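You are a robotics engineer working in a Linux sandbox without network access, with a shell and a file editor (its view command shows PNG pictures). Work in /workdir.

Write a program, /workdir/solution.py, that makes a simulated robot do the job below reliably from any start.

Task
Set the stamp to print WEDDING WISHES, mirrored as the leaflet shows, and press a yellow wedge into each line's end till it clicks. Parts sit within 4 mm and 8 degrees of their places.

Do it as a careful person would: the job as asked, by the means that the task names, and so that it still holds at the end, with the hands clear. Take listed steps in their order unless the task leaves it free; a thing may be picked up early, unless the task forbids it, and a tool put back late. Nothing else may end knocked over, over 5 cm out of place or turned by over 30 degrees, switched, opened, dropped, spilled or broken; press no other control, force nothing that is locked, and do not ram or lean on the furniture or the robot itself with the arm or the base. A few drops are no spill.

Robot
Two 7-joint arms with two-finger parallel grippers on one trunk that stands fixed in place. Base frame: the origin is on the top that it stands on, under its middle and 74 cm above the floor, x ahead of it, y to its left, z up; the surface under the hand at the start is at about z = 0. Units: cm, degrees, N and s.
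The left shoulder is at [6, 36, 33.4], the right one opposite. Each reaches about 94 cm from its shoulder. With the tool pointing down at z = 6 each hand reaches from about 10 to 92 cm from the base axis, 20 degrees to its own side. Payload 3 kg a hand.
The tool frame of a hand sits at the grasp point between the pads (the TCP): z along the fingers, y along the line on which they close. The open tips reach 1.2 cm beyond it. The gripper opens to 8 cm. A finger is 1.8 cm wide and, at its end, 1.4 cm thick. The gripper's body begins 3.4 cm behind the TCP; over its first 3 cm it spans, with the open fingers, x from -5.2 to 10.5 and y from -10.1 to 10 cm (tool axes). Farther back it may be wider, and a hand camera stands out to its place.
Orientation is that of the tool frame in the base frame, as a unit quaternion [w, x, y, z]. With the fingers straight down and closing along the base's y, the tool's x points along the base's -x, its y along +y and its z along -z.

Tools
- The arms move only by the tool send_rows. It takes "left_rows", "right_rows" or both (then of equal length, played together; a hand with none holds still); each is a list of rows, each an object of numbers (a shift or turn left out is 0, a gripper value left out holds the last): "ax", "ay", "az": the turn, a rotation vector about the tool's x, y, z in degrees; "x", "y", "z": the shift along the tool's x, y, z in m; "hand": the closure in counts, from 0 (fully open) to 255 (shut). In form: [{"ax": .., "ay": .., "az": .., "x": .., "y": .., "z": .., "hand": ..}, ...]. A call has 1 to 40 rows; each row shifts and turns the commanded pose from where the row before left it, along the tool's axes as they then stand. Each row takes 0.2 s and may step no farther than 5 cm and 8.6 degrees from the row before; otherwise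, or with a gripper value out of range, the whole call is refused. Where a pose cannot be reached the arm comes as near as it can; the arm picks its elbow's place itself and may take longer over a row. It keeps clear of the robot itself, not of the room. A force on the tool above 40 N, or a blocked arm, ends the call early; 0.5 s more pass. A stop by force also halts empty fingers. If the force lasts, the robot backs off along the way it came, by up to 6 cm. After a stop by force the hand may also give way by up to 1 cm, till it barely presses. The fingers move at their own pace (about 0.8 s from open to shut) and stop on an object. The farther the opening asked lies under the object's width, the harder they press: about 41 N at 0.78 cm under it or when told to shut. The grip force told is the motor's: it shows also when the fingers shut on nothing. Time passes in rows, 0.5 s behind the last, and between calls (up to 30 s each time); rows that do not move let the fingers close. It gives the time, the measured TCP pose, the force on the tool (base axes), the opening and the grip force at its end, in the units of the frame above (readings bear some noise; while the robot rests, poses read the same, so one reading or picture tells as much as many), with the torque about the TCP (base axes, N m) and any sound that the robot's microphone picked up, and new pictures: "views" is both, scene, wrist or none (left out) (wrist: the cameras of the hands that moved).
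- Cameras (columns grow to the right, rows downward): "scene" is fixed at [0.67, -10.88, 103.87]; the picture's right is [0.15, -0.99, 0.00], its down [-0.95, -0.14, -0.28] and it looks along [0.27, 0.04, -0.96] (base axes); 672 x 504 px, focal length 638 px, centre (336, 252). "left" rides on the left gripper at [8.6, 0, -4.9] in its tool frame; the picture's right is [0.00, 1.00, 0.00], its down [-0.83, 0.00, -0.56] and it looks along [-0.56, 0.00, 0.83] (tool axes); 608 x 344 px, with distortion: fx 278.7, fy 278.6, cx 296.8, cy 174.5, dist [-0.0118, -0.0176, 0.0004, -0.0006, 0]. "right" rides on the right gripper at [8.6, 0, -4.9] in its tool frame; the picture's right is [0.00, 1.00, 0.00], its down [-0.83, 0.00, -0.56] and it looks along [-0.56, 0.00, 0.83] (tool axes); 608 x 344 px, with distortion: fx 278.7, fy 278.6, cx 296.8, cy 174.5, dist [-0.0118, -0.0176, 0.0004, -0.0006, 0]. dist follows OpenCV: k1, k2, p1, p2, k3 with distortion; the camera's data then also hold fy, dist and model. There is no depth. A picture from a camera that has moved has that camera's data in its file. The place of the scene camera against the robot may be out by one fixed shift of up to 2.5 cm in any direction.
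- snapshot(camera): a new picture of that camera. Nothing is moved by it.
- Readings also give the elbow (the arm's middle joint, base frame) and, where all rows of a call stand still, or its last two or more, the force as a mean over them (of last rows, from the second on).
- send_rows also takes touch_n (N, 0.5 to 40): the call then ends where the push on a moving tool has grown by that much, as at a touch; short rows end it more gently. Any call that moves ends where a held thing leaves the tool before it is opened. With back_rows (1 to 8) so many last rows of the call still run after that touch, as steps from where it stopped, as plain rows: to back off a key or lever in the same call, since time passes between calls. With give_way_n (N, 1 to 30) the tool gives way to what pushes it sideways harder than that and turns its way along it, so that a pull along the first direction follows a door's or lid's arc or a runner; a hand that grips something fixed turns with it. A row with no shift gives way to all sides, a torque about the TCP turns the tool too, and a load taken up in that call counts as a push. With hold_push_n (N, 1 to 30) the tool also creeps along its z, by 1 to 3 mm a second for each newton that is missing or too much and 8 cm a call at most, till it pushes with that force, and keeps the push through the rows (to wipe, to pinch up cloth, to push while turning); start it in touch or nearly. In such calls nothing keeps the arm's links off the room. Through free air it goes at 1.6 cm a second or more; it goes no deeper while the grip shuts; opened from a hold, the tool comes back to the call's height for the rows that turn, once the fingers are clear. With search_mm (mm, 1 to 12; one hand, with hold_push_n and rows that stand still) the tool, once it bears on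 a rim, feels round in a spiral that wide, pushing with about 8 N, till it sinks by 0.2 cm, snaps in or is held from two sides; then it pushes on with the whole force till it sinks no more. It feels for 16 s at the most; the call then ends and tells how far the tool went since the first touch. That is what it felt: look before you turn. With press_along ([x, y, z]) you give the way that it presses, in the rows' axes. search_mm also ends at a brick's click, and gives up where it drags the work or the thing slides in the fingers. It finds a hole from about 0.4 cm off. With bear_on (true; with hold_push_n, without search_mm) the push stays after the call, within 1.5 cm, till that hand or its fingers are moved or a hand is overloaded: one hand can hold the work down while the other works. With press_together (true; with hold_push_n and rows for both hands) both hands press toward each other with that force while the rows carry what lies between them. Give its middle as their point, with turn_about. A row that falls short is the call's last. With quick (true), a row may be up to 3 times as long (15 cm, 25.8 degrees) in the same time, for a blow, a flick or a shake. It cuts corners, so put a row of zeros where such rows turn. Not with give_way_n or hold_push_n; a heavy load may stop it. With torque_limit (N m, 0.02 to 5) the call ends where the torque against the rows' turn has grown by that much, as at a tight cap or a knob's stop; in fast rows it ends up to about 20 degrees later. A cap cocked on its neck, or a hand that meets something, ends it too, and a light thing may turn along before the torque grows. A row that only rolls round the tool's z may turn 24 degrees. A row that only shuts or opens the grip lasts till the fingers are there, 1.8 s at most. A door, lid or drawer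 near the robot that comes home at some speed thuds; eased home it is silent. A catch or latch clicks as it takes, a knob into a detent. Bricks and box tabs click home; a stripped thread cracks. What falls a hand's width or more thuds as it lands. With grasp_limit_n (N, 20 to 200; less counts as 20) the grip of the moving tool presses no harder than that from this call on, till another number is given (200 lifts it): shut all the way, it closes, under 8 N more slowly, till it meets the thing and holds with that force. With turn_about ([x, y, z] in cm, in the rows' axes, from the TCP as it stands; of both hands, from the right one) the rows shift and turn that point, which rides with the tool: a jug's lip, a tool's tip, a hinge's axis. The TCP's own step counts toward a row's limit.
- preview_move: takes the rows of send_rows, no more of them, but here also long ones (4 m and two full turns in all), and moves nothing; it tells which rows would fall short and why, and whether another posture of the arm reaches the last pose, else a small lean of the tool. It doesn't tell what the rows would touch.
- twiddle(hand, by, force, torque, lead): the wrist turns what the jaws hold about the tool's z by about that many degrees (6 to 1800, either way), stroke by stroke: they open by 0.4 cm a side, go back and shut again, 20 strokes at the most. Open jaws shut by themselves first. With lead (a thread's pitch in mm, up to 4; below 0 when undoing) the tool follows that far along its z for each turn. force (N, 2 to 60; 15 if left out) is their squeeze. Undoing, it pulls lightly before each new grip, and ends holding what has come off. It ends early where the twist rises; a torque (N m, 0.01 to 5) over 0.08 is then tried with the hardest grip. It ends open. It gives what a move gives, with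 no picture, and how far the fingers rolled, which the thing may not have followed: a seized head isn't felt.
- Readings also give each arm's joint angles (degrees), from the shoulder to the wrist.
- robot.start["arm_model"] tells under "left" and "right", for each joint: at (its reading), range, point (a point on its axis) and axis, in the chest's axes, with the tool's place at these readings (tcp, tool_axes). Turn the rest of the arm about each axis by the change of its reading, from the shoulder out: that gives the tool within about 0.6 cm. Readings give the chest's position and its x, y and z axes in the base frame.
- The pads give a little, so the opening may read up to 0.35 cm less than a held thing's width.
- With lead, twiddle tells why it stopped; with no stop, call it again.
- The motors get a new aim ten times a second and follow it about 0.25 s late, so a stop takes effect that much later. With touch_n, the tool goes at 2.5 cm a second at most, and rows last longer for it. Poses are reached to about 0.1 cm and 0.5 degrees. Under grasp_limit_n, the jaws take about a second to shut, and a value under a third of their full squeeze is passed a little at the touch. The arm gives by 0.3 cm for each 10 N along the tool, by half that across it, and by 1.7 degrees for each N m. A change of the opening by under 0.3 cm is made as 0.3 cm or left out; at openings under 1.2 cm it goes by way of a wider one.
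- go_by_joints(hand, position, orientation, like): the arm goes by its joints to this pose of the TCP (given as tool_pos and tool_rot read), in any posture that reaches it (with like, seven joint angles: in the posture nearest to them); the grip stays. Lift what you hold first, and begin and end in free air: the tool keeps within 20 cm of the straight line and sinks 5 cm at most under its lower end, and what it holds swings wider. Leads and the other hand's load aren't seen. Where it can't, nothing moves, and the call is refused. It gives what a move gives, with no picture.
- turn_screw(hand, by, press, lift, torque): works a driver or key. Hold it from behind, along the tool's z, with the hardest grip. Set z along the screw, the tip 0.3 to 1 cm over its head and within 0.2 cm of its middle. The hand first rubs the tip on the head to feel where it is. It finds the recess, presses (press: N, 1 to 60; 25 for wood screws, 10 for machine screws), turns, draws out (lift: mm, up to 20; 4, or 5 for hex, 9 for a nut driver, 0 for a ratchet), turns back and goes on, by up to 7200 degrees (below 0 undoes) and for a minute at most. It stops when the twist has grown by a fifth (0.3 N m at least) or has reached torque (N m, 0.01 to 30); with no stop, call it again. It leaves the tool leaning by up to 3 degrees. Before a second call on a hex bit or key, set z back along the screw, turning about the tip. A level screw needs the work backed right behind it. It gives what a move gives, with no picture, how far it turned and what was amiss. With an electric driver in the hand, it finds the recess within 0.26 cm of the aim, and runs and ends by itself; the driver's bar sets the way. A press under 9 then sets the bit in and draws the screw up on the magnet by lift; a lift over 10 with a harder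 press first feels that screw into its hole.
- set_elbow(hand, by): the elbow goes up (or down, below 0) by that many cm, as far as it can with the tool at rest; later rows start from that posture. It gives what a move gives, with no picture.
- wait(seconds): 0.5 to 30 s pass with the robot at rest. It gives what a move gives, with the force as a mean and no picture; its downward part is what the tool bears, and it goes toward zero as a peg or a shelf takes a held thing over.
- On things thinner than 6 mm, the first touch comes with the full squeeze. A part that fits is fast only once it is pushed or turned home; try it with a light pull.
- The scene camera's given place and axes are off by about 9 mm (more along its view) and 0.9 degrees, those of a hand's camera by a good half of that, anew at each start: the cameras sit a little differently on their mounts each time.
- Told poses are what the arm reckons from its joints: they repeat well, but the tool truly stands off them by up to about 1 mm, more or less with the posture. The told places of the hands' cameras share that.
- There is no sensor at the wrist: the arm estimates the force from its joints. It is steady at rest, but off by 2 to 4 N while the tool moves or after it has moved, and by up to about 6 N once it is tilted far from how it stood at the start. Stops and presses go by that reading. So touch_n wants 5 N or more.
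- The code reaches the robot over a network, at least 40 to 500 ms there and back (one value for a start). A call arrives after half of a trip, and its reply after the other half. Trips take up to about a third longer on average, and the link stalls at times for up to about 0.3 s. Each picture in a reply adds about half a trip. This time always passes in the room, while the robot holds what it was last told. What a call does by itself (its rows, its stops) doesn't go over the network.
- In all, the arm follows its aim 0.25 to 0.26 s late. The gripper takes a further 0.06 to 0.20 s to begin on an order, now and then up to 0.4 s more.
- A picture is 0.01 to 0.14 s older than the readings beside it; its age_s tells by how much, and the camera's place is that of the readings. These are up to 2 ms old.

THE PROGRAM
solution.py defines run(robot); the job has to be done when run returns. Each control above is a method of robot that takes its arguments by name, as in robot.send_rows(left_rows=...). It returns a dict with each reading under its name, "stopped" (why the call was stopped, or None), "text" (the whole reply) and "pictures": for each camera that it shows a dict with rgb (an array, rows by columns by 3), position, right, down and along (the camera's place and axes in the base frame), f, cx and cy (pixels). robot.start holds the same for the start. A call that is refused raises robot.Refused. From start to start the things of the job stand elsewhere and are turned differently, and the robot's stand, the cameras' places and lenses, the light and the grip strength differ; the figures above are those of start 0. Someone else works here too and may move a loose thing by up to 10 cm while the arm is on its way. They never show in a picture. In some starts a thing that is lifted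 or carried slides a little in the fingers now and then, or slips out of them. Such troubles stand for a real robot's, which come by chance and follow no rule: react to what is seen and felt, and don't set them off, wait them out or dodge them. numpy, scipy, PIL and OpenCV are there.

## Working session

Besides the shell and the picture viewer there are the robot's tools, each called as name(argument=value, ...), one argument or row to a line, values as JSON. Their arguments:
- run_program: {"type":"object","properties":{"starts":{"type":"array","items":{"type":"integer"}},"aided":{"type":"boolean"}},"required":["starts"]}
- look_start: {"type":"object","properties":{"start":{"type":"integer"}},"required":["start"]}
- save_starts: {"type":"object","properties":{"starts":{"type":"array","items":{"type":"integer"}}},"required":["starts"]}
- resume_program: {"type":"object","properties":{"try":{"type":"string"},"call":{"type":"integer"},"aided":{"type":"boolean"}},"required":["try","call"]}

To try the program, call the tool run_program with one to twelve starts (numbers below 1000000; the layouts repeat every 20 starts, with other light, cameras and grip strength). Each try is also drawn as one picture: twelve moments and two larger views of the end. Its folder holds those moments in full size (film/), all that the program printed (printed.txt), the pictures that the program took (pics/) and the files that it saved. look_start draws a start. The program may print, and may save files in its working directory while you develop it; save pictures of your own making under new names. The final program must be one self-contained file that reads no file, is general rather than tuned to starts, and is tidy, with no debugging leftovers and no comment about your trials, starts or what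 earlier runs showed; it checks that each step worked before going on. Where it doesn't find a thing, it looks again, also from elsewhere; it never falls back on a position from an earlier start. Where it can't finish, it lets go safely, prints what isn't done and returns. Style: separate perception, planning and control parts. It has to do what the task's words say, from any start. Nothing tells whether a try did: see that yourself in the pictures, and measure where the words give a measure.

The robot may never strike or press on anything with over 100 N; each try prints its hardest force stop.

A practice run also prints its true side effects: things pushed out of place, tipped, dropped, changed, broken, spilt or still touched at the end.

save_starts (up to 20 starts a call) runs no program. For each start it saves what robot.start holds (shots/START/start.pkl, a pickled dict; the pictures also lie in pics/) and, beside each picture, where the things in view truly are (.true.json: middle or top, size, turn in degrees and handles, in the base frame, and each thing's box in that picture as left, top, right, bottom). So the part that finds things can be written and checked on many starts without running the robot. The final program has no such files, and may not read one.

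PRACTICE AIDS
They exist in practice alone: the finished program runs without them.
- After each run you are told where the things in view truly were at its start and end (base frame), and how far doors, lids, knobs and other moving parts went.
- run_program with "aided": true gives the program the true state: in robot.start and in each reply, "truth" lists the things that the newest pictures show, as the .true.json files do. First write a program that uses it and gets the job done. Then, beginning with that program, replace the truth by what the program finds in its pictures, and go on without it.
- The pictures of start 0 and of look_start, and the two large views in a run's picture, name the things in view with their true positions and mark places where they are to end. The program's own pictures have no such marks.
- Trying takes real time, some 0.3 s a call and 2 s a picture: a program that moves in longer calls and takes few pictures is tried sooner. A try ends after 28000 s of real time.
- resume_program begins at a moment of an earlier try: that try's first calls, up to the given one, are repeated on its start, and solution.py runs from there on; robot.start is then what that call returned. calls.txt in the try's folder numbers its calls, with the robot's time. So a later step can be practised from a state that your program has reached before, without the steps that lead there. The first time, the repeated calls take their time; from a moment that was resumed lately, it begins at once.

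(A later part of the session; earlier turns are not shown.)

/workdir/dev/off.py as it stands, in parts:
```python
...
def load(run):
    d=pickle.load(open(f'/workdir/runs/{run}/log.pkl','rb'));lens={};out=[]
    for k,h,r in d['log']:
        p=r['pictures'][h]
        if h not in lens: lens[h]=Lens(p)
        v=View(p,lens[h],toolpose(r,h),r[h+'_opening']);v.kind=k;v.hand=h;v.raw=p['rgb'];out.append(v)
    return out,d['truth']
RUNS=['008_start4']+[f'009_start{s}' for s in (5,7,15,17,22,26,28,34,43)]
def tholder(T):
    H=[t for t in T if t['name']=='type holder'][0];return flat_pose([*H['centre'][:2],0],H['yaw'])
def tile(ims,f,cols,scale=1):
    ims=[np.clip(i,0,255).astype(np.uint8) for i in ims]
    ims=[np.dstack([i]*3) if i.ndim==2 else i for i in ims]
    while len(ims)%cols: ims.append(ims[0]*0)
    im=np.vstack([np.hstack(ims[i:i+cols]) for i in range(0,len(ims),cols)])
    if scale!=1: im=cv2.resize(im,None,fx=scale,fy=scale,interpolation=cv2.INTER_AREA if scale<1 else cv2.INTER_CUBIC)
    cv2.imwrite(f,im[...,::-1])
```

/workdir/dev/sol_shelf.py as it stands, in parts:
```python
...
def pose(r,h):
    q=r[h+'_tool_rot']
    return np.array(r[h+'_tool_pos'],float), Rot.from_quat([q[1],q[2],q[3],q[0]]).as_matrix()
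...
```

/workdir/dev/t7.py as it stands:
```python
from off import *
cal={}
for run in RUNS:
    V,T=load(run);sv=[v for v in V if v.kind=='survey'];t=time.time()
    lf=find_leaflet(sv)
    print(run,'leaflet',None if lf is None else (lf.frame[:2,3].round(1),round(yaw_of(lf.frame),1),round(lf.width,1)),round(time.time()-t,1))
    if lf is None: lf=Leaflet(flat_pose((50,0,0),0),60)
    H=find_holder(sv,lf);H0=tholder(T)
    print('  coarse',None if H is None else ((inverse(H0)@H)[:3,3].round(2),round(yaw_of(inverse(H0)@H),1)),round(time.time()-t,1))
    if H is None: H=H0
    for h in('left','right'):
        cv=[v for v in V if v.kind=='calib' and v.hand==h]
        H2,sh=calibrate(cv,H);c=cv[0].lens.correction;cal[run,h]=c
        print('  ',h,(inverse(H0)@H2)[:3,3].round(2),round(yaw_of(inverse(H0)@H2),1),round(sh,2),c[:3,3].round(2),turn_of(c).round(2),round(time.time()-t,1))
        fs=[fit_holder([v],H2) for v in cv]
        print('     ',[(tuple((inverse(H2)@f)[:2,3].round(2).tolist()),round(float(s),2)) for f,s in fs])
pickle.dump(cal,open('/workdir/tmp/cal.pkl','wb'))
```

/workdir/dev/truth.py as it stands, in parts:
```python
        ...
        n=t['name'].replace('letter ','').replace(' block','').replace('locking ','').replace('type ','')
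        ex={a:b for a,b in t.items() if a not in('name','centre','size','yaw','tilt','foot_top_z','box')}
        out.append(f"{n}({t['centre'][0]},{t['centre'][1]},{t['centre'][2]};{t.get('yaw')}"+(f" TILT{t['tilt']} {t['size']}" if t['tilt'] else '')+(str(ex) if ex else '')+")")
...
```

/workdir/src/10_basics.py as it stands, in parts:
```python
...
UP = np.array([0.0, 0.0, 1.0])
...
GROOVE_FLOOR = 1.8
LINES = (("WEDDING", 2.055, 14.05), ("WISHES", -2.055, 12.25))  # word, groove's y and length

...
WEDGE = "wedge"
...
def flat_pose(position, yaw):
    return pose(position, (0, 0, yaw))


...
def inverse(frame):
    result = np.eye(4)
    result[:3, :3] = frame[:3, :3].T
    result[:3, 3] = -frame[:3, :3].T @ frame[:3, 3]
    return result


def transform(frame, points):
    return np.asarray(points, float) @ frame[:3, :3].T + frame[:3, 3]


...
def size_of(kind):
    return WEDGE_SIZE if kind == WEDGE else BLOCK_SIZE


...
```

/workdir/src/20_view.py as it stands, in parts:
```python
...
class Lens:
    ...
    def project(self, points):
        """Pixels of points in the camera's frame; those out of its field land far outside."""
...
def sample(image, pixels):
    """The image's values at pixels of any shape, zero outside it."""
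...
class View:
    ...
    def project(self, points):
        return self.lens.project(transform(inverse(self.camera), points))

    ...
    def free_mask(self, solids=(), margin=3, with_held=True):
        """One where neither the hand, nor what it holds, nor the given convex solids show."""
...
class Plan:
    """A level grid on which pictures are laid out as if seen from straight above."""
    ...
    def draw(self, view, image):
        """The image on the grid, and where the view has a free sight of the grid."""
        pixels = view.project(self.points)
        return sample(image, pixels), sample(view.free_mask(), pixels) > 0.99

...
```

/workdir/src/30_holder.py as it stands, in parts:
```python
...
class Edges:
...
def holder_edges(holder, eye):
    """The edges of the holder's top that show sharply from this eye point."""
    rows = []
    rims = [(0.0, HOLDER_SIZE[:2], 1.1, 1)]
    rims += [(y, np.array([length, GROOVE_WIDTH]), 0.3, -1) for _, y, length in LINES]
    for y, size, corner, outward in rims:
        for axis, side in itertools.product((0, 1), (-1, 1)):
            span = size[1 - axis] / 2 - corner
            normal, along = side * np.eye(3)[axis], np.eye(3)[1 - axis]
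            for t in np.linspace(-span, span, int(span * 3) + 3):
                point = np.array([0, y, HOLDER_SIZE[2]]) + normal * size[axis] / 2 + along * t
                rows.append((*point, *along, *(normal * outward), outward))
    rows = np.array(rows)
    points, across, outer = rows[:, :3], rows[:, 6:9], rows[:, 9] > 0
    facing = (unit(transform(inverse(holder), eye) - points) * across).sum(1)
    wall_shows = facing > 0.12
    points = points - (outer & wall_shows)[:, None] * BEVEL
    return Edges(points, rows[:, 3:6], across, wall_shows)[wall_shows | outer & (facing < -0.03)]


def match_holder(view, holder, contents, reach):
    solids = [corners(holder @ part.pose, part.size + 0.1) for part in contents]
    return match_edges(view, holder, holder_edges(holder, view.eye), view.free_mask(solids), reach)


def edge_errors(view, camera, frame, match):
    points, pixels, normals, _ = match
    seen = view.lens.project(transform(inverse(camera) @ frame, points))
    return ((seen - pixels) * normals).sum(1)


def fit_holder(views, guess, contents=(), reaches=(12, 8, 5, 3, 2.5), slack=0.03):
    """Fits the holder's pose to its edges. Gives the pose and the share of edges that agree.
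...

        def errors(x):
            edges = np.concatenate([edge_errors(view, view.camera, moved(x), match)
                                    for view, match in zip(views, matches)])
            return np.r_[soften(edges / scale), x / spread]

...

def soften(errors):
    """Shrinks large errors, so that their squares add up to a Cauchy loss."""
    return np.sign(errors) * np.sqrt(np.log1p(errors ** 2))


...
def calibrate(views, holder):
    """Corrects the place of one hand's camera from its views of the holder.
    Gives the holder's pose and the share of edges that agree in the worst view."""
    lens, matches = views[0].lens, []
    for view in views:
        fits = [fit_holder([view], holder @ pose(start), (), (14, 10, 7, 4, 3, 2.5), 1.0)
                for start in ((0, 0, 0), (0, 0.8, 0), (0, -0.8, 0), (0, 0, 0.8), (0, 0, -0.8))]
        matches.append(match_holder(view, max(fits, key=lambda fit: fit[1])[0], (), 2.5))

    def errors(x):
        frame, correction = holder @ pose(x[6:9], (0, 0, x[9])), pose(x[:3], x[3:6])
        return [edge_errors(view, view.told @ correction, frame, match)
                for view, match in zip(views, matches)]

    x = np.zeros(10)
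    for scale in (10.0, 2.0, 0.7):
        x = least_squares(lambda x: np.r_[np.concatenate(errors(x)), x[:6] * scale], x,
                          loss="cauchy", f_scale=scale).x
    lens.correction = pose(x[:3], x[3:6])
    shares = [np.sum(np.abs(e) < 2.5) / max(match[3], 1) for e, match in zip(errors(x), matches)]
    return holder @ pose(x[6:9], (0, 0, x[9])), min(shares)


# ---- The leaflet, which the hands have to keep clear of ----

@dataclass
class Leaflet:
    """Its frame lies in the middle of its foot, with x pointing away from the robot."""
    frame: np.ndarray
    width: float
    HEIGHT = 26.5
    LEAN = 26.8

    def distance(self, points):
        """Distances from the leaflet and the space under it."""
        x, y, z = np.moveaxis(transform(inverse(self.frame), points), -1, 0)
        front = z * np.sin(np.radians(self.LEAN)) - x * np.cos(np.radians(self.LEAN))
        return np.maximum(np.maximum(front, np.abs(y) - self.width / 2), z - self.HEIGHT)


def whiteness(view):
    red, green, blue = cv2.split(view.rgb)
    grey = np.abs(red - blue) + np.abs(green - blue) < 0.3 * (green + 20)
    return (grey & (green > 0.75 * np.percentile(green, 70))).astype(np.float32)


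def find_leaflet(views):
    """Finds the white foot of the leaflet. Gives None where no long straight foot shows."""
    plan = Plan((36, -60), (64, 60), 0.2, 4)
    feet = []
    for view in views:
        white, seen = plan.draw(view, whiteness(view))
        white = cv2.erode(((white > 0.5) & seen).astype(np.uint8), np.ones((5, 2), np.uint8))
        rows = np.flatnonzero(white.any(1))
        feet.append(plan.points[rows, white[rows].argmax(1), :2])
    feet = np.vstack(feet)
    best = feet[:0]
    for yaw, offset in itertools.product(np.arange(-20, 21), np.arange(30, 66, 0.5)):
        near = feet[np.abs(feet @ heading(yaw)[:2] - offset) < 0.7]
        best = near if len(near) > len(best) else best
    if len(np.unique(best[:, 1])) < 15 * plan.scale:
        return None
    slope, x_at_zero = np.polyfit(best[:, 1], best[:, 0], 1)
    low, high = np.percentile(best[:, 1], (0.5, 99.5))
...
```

View /workdir/tmp/g.png

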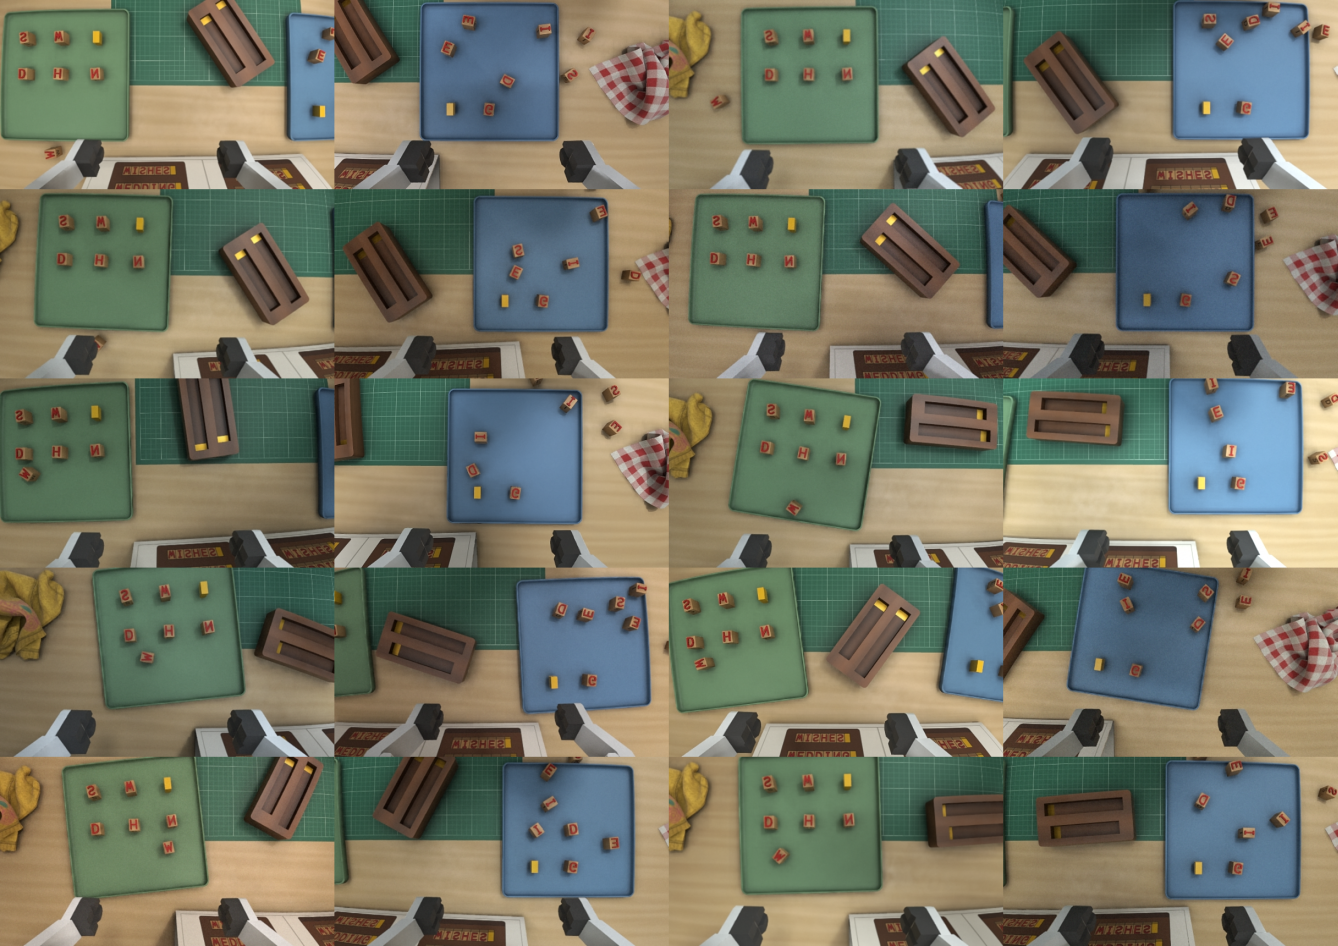

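```bash
cd /workdir && python3 - <<'E'
s=open('src/30_holder.py').read()
i=s.index('# ---- The leaflet')
s=s[:i]+'''# ---- The leaflet, which the hands have to keep clear of ----

@dataclass
class Leaflet:
    """Its frame lies in the middle of its foot, with x pointing away from the robot."""
    frame: np.ndarray
    width: float = 42.0
    HEIGHT = 26.5
    LEAN = 26.8

    def distance(self, points):
        """Distances from the leaflet and the space under it."""
        x, y, z = np.moveaxis(transform(inverse(self.frame), points), -1, 0)
        front = z * np.sin(np.radians(self.LEAN)) - x * np.cos(np.radians(self.LEAN))
        return np.maximum(np.maximum(front, np.abs(y) - self.width / 2), z - self.HEIGHT)


def find_leaflet(views):
    """Finds the line where the table's wood gives way to the leaflet's white foot, or None."""
    plan = Plan((34, -64), (68, 64), 0.2, 4)
    votes, count = 0, 0
    for view in views:
        image, seen = plan.draw(view, view.rgb + 10)
        red, green, blue = cv2.split(image + 1e-3)
        warmth = (red - blue) / (red + blue)
        white = (np.abs(warmth) < 0.13) & (np.abs(1 - (red + blue) / (2 * green)) < 0.07)
        foot = white & (np.roll(warmth, 5, 1) > warmth + 0.06)
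        seen &= np.roll(seen, 5, 1)
        foot = cv2.dilate((foot & seen).astype(np.uint8), np.ones((1, 5), np.uint8))
        votes, count = votes + np.where(foot, 1.0, -0.3) * seen, count + seen
    votes = (votes / np.maximum(count, 1)).astype(np.float32)
    best, frame = 12.0 * plan.scale, None
    across = np.arange(-21 * plan.scale, 21 * plan.scale + 1)
    for yaw in range(-20, 21):
        kernel = np.zeros((len(across), 65), np.float32)
        kernel[np.arange(len(across)), 32 - np.round(across * np.tan(np.radians(yaw))).astype(int)] = 1
        scores = cv2.filter2D(votes, -1, kernel, borderType=cv2.BORDER_CONSTANT)
        if scores.max() > best:
            best = scores.max()
            frame = flat_pose(plan.points[scores >= 0.97 * best].mean(0) - [0.5, 0, 0.2], yaw)
    return None if frame is None else Leaflet(frame)


'''
open('src/30_holder.py','w').write(s)
E
cd dev && python3 t7.py | grep -v "^      "
```

```text
008_start4 leaflet (array([ 51.9, -12.5]), np.float64(1.0), 42.0) 0.2
  coarse (array([-0.16, -0.41,  0.  ]), np.float64(-0.9)) 0.3
   left [-0.06 -0.14  0.02] -0.7 0.99 [0.08 0.55 0.41] [-0.04 -0.02  0.16] 0.9
   right [-0.04 -0.11  0.04] 0.5 0.99 [ 0.04  0.42 -0.75] [ 0.81  0.55 -1.3 ] 1.7
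009_start5 leaflet (array([51.2, 12.7]), np.float64(3.0), 42.0) 0.1
  coarse (array([-0.56,  1.13,  0.  ]), np.float64(-0.1)) 0.3
   left [-0.09  0.03 -0.03] -0.0 0.08 [-0.6   0.75  0.39] [-0.49 -0.08 -0.06] 1.0
   right [-0.08 -0.04  0.2 ] 0.2 0.94 [-0.1  -0.05  0.03] [-0.13  0.13  0.32] 1.8
009_start7 leaflet (array([52.4,  3. ]), np.float64(2.0), 42.0) 0.1
  coarse (array([ 0.19, -0.49,  0.  ]), np.float64(-0.5)) 0.2
   left [ 0.06  0.05 -0.02] 0.1 0.95 [ 0.34 -0.18 -0.48] [-0.21 -0.16 -0.19] 0.9
   right [ 0.05 -0.07  0.15] -0.6 0.93 [ 0.54 -0.02 -0.17] [ 0.12 -0.41 -0.13] 1.7
009_start15 leaflet (array([51.8, -0.4]), np.float64(2.0), 42.0) 0.1
  coarse (array([0.47, 0.72, 0.  ]), np.float64(-0.1)) 0.2
   left [0.03 0.13 0.01] -0.2 0.99 [0.2  0.14 0.21] [-0.42 -0.69 -0.12] 0.9
   right [0.01 0.08 0.12] -0.2 0.99 [-0.69  0.1  -0.39] [-0.04 -0.1   0.14] 1.7
009_start17 leaflet (array([51.9, -5.1]), np.float64(3.0), 42.0) 0.1
  coarse (array([-0.07, -0.04,  0.  ]), np.float64(0.9)) 0.3
   left [0.09 0.08 0.  ] 0.0 0.88 [ 0.44 -0.3  -0.31] [ 0.2  -0.34 -0.48] 1.0
   right [0.09 0.12 0.  ] 0.3 0.98 [-0.14 -0.25  0.47] [ 0.01 -0.02  0.63] 1.8
009_start22 leaflet (array([53.4,  4.6]), np.float64(0.0), 42.0) 0.2
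  coarse (array([0.01, 0.27, 0.  ]), np.float64(-0.4)) 0.3
   left [ 0.03  0.12 -0.  ] -0.1 0.99 [-0.15 -0.47 -0.21] [-0.64  0.1  -0.28] 1.0
   right [-0.06  0.21  0.12] -0.5 0.91 [ 0.12 -0.56 -0.23] [ 0.2  -0.16 -0.11] 1.8
009_start26 leaflet (array([52.1,  7.9]), np.float64(-1.0), 42.0) 0.1
  coarse (array([-0.05,  0.65,  0.  ]), np.float64(-0.2)) 0.3
   left [-0.09 -0.03  0.05] -0.1 0.98 [ 0.01  0.44 -0.89] [-0.47 -0.36  0.  ] 1.0
   right [-0.07 -0.09  0.16] -0.2 1.0 [0.17 0.55 0.84] [-0.3  -0.24  0.12] 1.8
009_start28 leaflet (array([ 51.6, -10.9]), np.float64(0.0), 42.0) 0.2
  coarse (array([ 0.17, -0.45,  0.  ]), np.float64(-0.3)) 0.3
   left [0.1  0.02 0.01] 0.2 0.99 [ 0.33 -0.01 -0.52] [-0.84  0.32 -0.2 ] 1.0
   right [-0.01  0.06  0.11] -0.2 0.99 [0.69 0.22 0.28] [ 0.03 -0.39 -0.27] 1.7
009_start34 leaflet (array([51.9,  3.9]), np.float64(-4.0), 42.0) 0.1
  coarse (array([-0.76,  0.21,  0.  ]), np.float64(-0.4)) 0.3
   left [-0.05  0.05 -0.06] -0.2 0.99 [-0.23  0.14 -0.46] [-0.42 -0.12 -0.38] 0.9
   right [-0.15 -0.02  0.18] 0.4 0.99 [ 0.09  0.29 -0.52] [-0.15  0.58 -0.7 ] 1.7
009_start43 leaflet (array([51.4,  4.2]), np.float64(0.0), 42.0) 0.2
  coarse (array([-0.62,  0.44,  0.  ]), np.float64(0.3)) 0.3
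   left [ 0.01  0.13 -0.09] 0.5 0.99 [ 0.38 -0.06  0.48] [-0.36  0.46 -0.28] 0.9
   right [-0.1 -0.   0.1] 0.1 0.91 [-0.01  0.14  0.95] [-0.35 -0.37  0.04] 1.7
```

```bash
cd /workdir && python3 - <<'E'
s=open('src/30_holder.py').read()
old=s[s.index("        fits = [fit_holder([view], holder @ pose(start)"):s.index("    def errors(x):\n        frame, correction")]
s=s.replace(old,"        matches.append(match_holder(view, seek_holder([view], holder, (), 1.0)[0], (), 2.5))\n\n")
s=s.replace('''def soften(errors):''','''def seek_holder(views, guess, contents, slack, enough=0.85):
    """Fits the holder from ever farther starts round the guess, till one fits well."""
    best = (guess, 0.0)
    for start in sorted(itertools.product((-1.8, -0.9, 0, 0.9, 1.8), repeat=2), key=np.linalg.norm):
        fit = fit_holder(views, guess @ pose((*start, 0)), contents, slack=slack)
        best = fit if fit[1] > best[1] else best
        if best[1] > enough:
            break
    return best


def soften(errors):''')
open('src/30_holder.py','w').write(s)
E
cd dev && python3 t7.py | grep -E "left|right" | cut -c1-60 | awk '{print $1,$(NF-6),$0}' | cut -c1-90 | head -4
cat > t9.py <<'E'
from off import *
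cal=pickle.load(open('/workdir/tmp/cal.pkl','rb'))
acc={}
tiles={}
for run in RUNS:
    V,T=load(run)
    for v in V: v.lens.correction=cal[run,v.hand]
    for h in('left','right'):
        cv=[v for v in V if v.kind=='calib' and v.hand==h]
        H,_=fit_holder(cv,tholder(T),slack=.3)
        for v in cv:
            Hv,_=fit_holder([v],H)
            m=match_holder(v,Hv,(),2.5);e=edge_errors(v,v.camera,Hv,m)
            P=m[0];eye=transform(inverse(Hv),v.eye)
            for p,ei,n in zip(P,e,m[2]):
                if abs(ei)>1.5: continue
                if abs(abs(p[0])-HOLDER_SIZE[0]/2)<1e-3: key='outer x';nn=np.array([np.sign(p[0]),0,0])
                elif abs(abs(p[1])-HOLDER_SIZE[1]/2)<1e-3: key='outer y';nn=np.array([0,np.sign(p[1]),0])
                elif abs(abs(abs(p[1])-2.055)-GROOVE_WIDTH/2)<1e-3: key='groove y %.1f'%abs(p[1]);nn=np.array([0,np.sign(p[1])*np.sign(abs(p[1])-2.055),0])
                else: key='groove x %.1f %d'%(np.sign(p[1])*2,np.sign(p[0]));nn=np.array([np.sign(p[0]),0,0])
                if key[0]=='o': key+=' wall' if (eye-p)@nn>0 else ' sil'
                g=(v.project(transform(Hv,p+.01*nn))-v.project(transform(Hv,p)))@n/.01
                acc.setdefault(key,[]).append(-ei/g)
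        for v in V:
            if v.kind!='close' or v.hand!=h: continue
            for t in T:
                if not t['name'].startswith('letter'): continue
                F=flat_pose([*t['centre'][:2],t['foot_top_z'][1]+H[2,3]],t['yaw'])
                d=v.eye-F[:3,3]
                if np.linalg.norm(d)>17 or d[2]/np.linalg.norm(d)<.9: continue
                g=Plan((-1.5,-1.5),(1.5,1.5),0,50).points[::-1]
                tiles.setdefault(t['name'][7],[]).append(sample(v.raw,v.project(transform(F,g))))
for k in sorted(acc): print(k,len(acc[k]),np.round(np.median(acc[k]),3),np.round(np.std(acc[k]),3))
ims=[]
for k in sorted(tiles):
    print(k,len(tiles[k]));ims+=(tiles[k]*8)[:8]
tile(ims,'/workdir/tmp/g.png',8)
pickle.dump(tiles,open('/workdir/tmp/tiles.pkl','wb'))
E
python3 t9.py
```

```text
left 0.02]    left [-0.06 -0.14  0.02] -0.7 0.99 [0.08 0.55 0.41] [-0.0
right 0.5    right [-0.04 -0.11  0.04] 0.5 0.99 [ 0.04  0.42 -0.75] [ 
left -0.02]    left [-0.09  0.03 -0.02] -0.0 0.94 [-0.59  0.76  0.38] [-
right ]    right [-0.08 -0.04  0.2 ] 0.2 0.94 [-0.1  -0.04  0.03] [-
groove x -2.0 -1 355 -0.008 0.011
groove x -2.0 1 380 -0.011 0.008
groove x 2.0 -1 355 0.002 0.009
groove x 2.0 1 382 0.003 0.008
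groove y 0.9 1389 0.001 0.007
groove y 3.2 2370 -0.004 0.012
outer x sil 2084 0.002 0.014
outer x wall 8 -0.0 0.003
outer y sil 3391 0.001 0.015
outer y wall 843 -0.002 0.007
d 20
e 14
g 9
h 5
i 21
n 11
s 14
w 13
```

View /workdir/tmp/g.png

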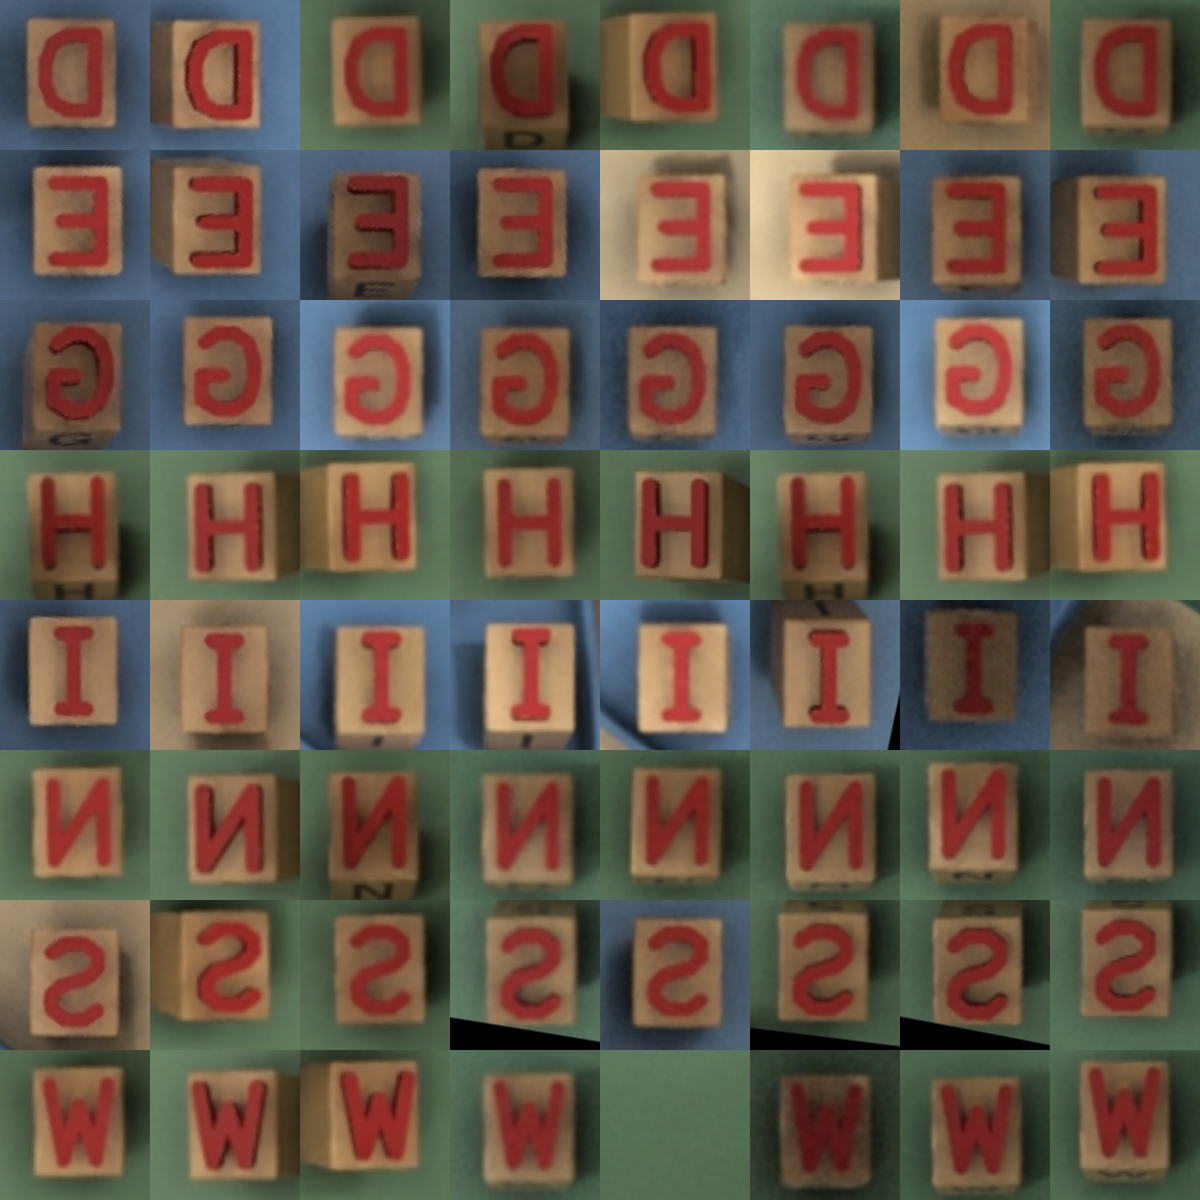

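```bash
cd /workdir && sed -i 's/-2.055, 12.25/-2.055, 12.23/' src/10_basics.py && python3 - <<'E'
s=open('src/30_holder.py').read()
s=s.replace("    points = points - (outer & wall_shows)[:, None] * BEVEL\n","")
open('src/30_holder.py','w').write(s)
E
cd dev && cat > t10.py <<'E'
from off import *
cal=pickle.load(open('/workdir/tmp/cal.pkl','rb'))
best={}
for run in RUNS:
    V,T=load(run)
    for v in V: v.lens.correction=cal[run,v.hand]
    for v in V:
        fm=v.free_mask()
        for t in T:
            if not (t['name'].startswith('letter') or 'wedge' in t['name']) or t.get('tilt',0)>5: continue
            nm=t['name'][7] if t['name'][1]=='e' else 'x'
            sz=size_of(WEDGE if nm=='x' else 'A')
            F=flat_pose([*t['centre'][:2],t['foot_top_z'][0]+sz[2]/2],t['yaw'])
            for fi,n in enumerate(np.array([[0,-1,0],[0,1,0],[1,0,0],[-1,0,0.]])):
                c=n*sz/2;d=transform(inverse(F),v.eye)-c
                q=(d@n/np.linalg.norm(d))/np.linalg.norm(d)
                if q<=0 or sample(fm,v.project(transform(F,c[None])))[0]<1: continue
                g=Plan((-1.5,-1.5),(1.5,1.5),0,45).points[::-1]
                P=c+g[...,:1]*np.cross(UP,n)+g[...,1:2]*UP
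                best.setdefault((nm,fi),[]).append((q,sample(v.raw,v.project(transform(F,P)))))
ims=[]
for k in sorted(best):
    b=sorted(best[k],key=lambda x:-x[0]);ims+=[b[0][1],b[2][1]]
tile(ims,'/workdir/tmp/g.png',8)
E
python3 t10.py
```

```text
Traceback (most recent call last):
  File "/workdir/dev/t10.py", line 23, in <module>
    b=sorted(best[k],key=lambda x:-x[0]);ims+=[b[0][1],b[2][1]]
                                                       ~^^^
IndexError: list index out of range
```

View /workdir/tmp/g.png

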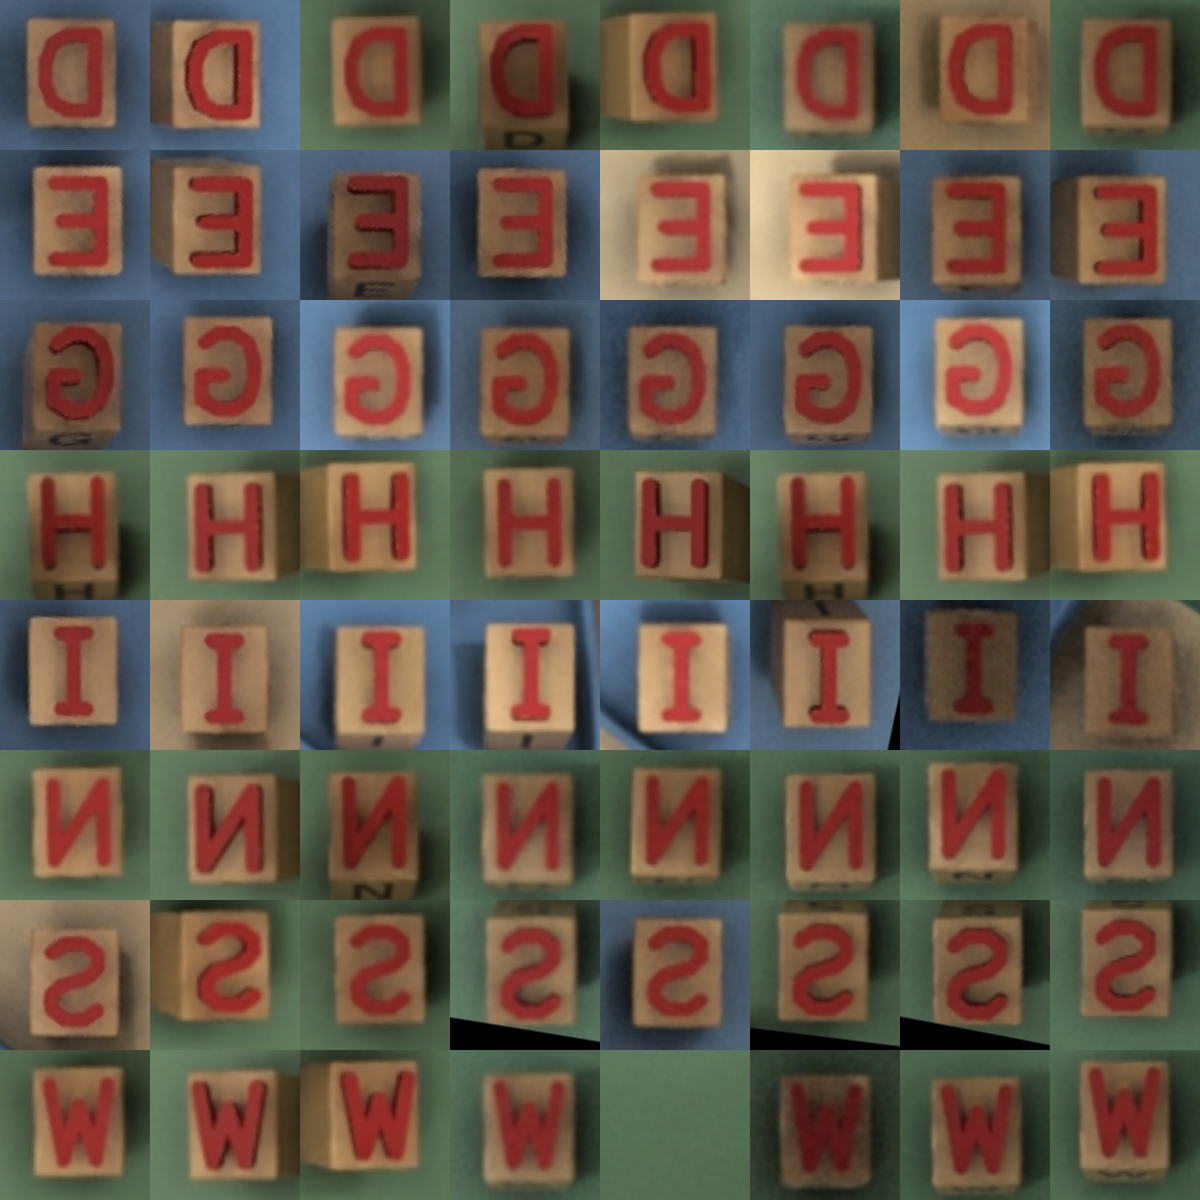

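```bash
cd /workdir/dev && sed -i 's/b\[2\]\[1\]/b[min(2,len(b)-1)][1]/; s/^for k in sorted(best):/for k in itertools.product("deghinswx",range(4)):\n    best.setdefault(k,[(0,np.zeros((135,135,3)))])/' t10.py && python3 t10.py
```

```text
(no output)
```

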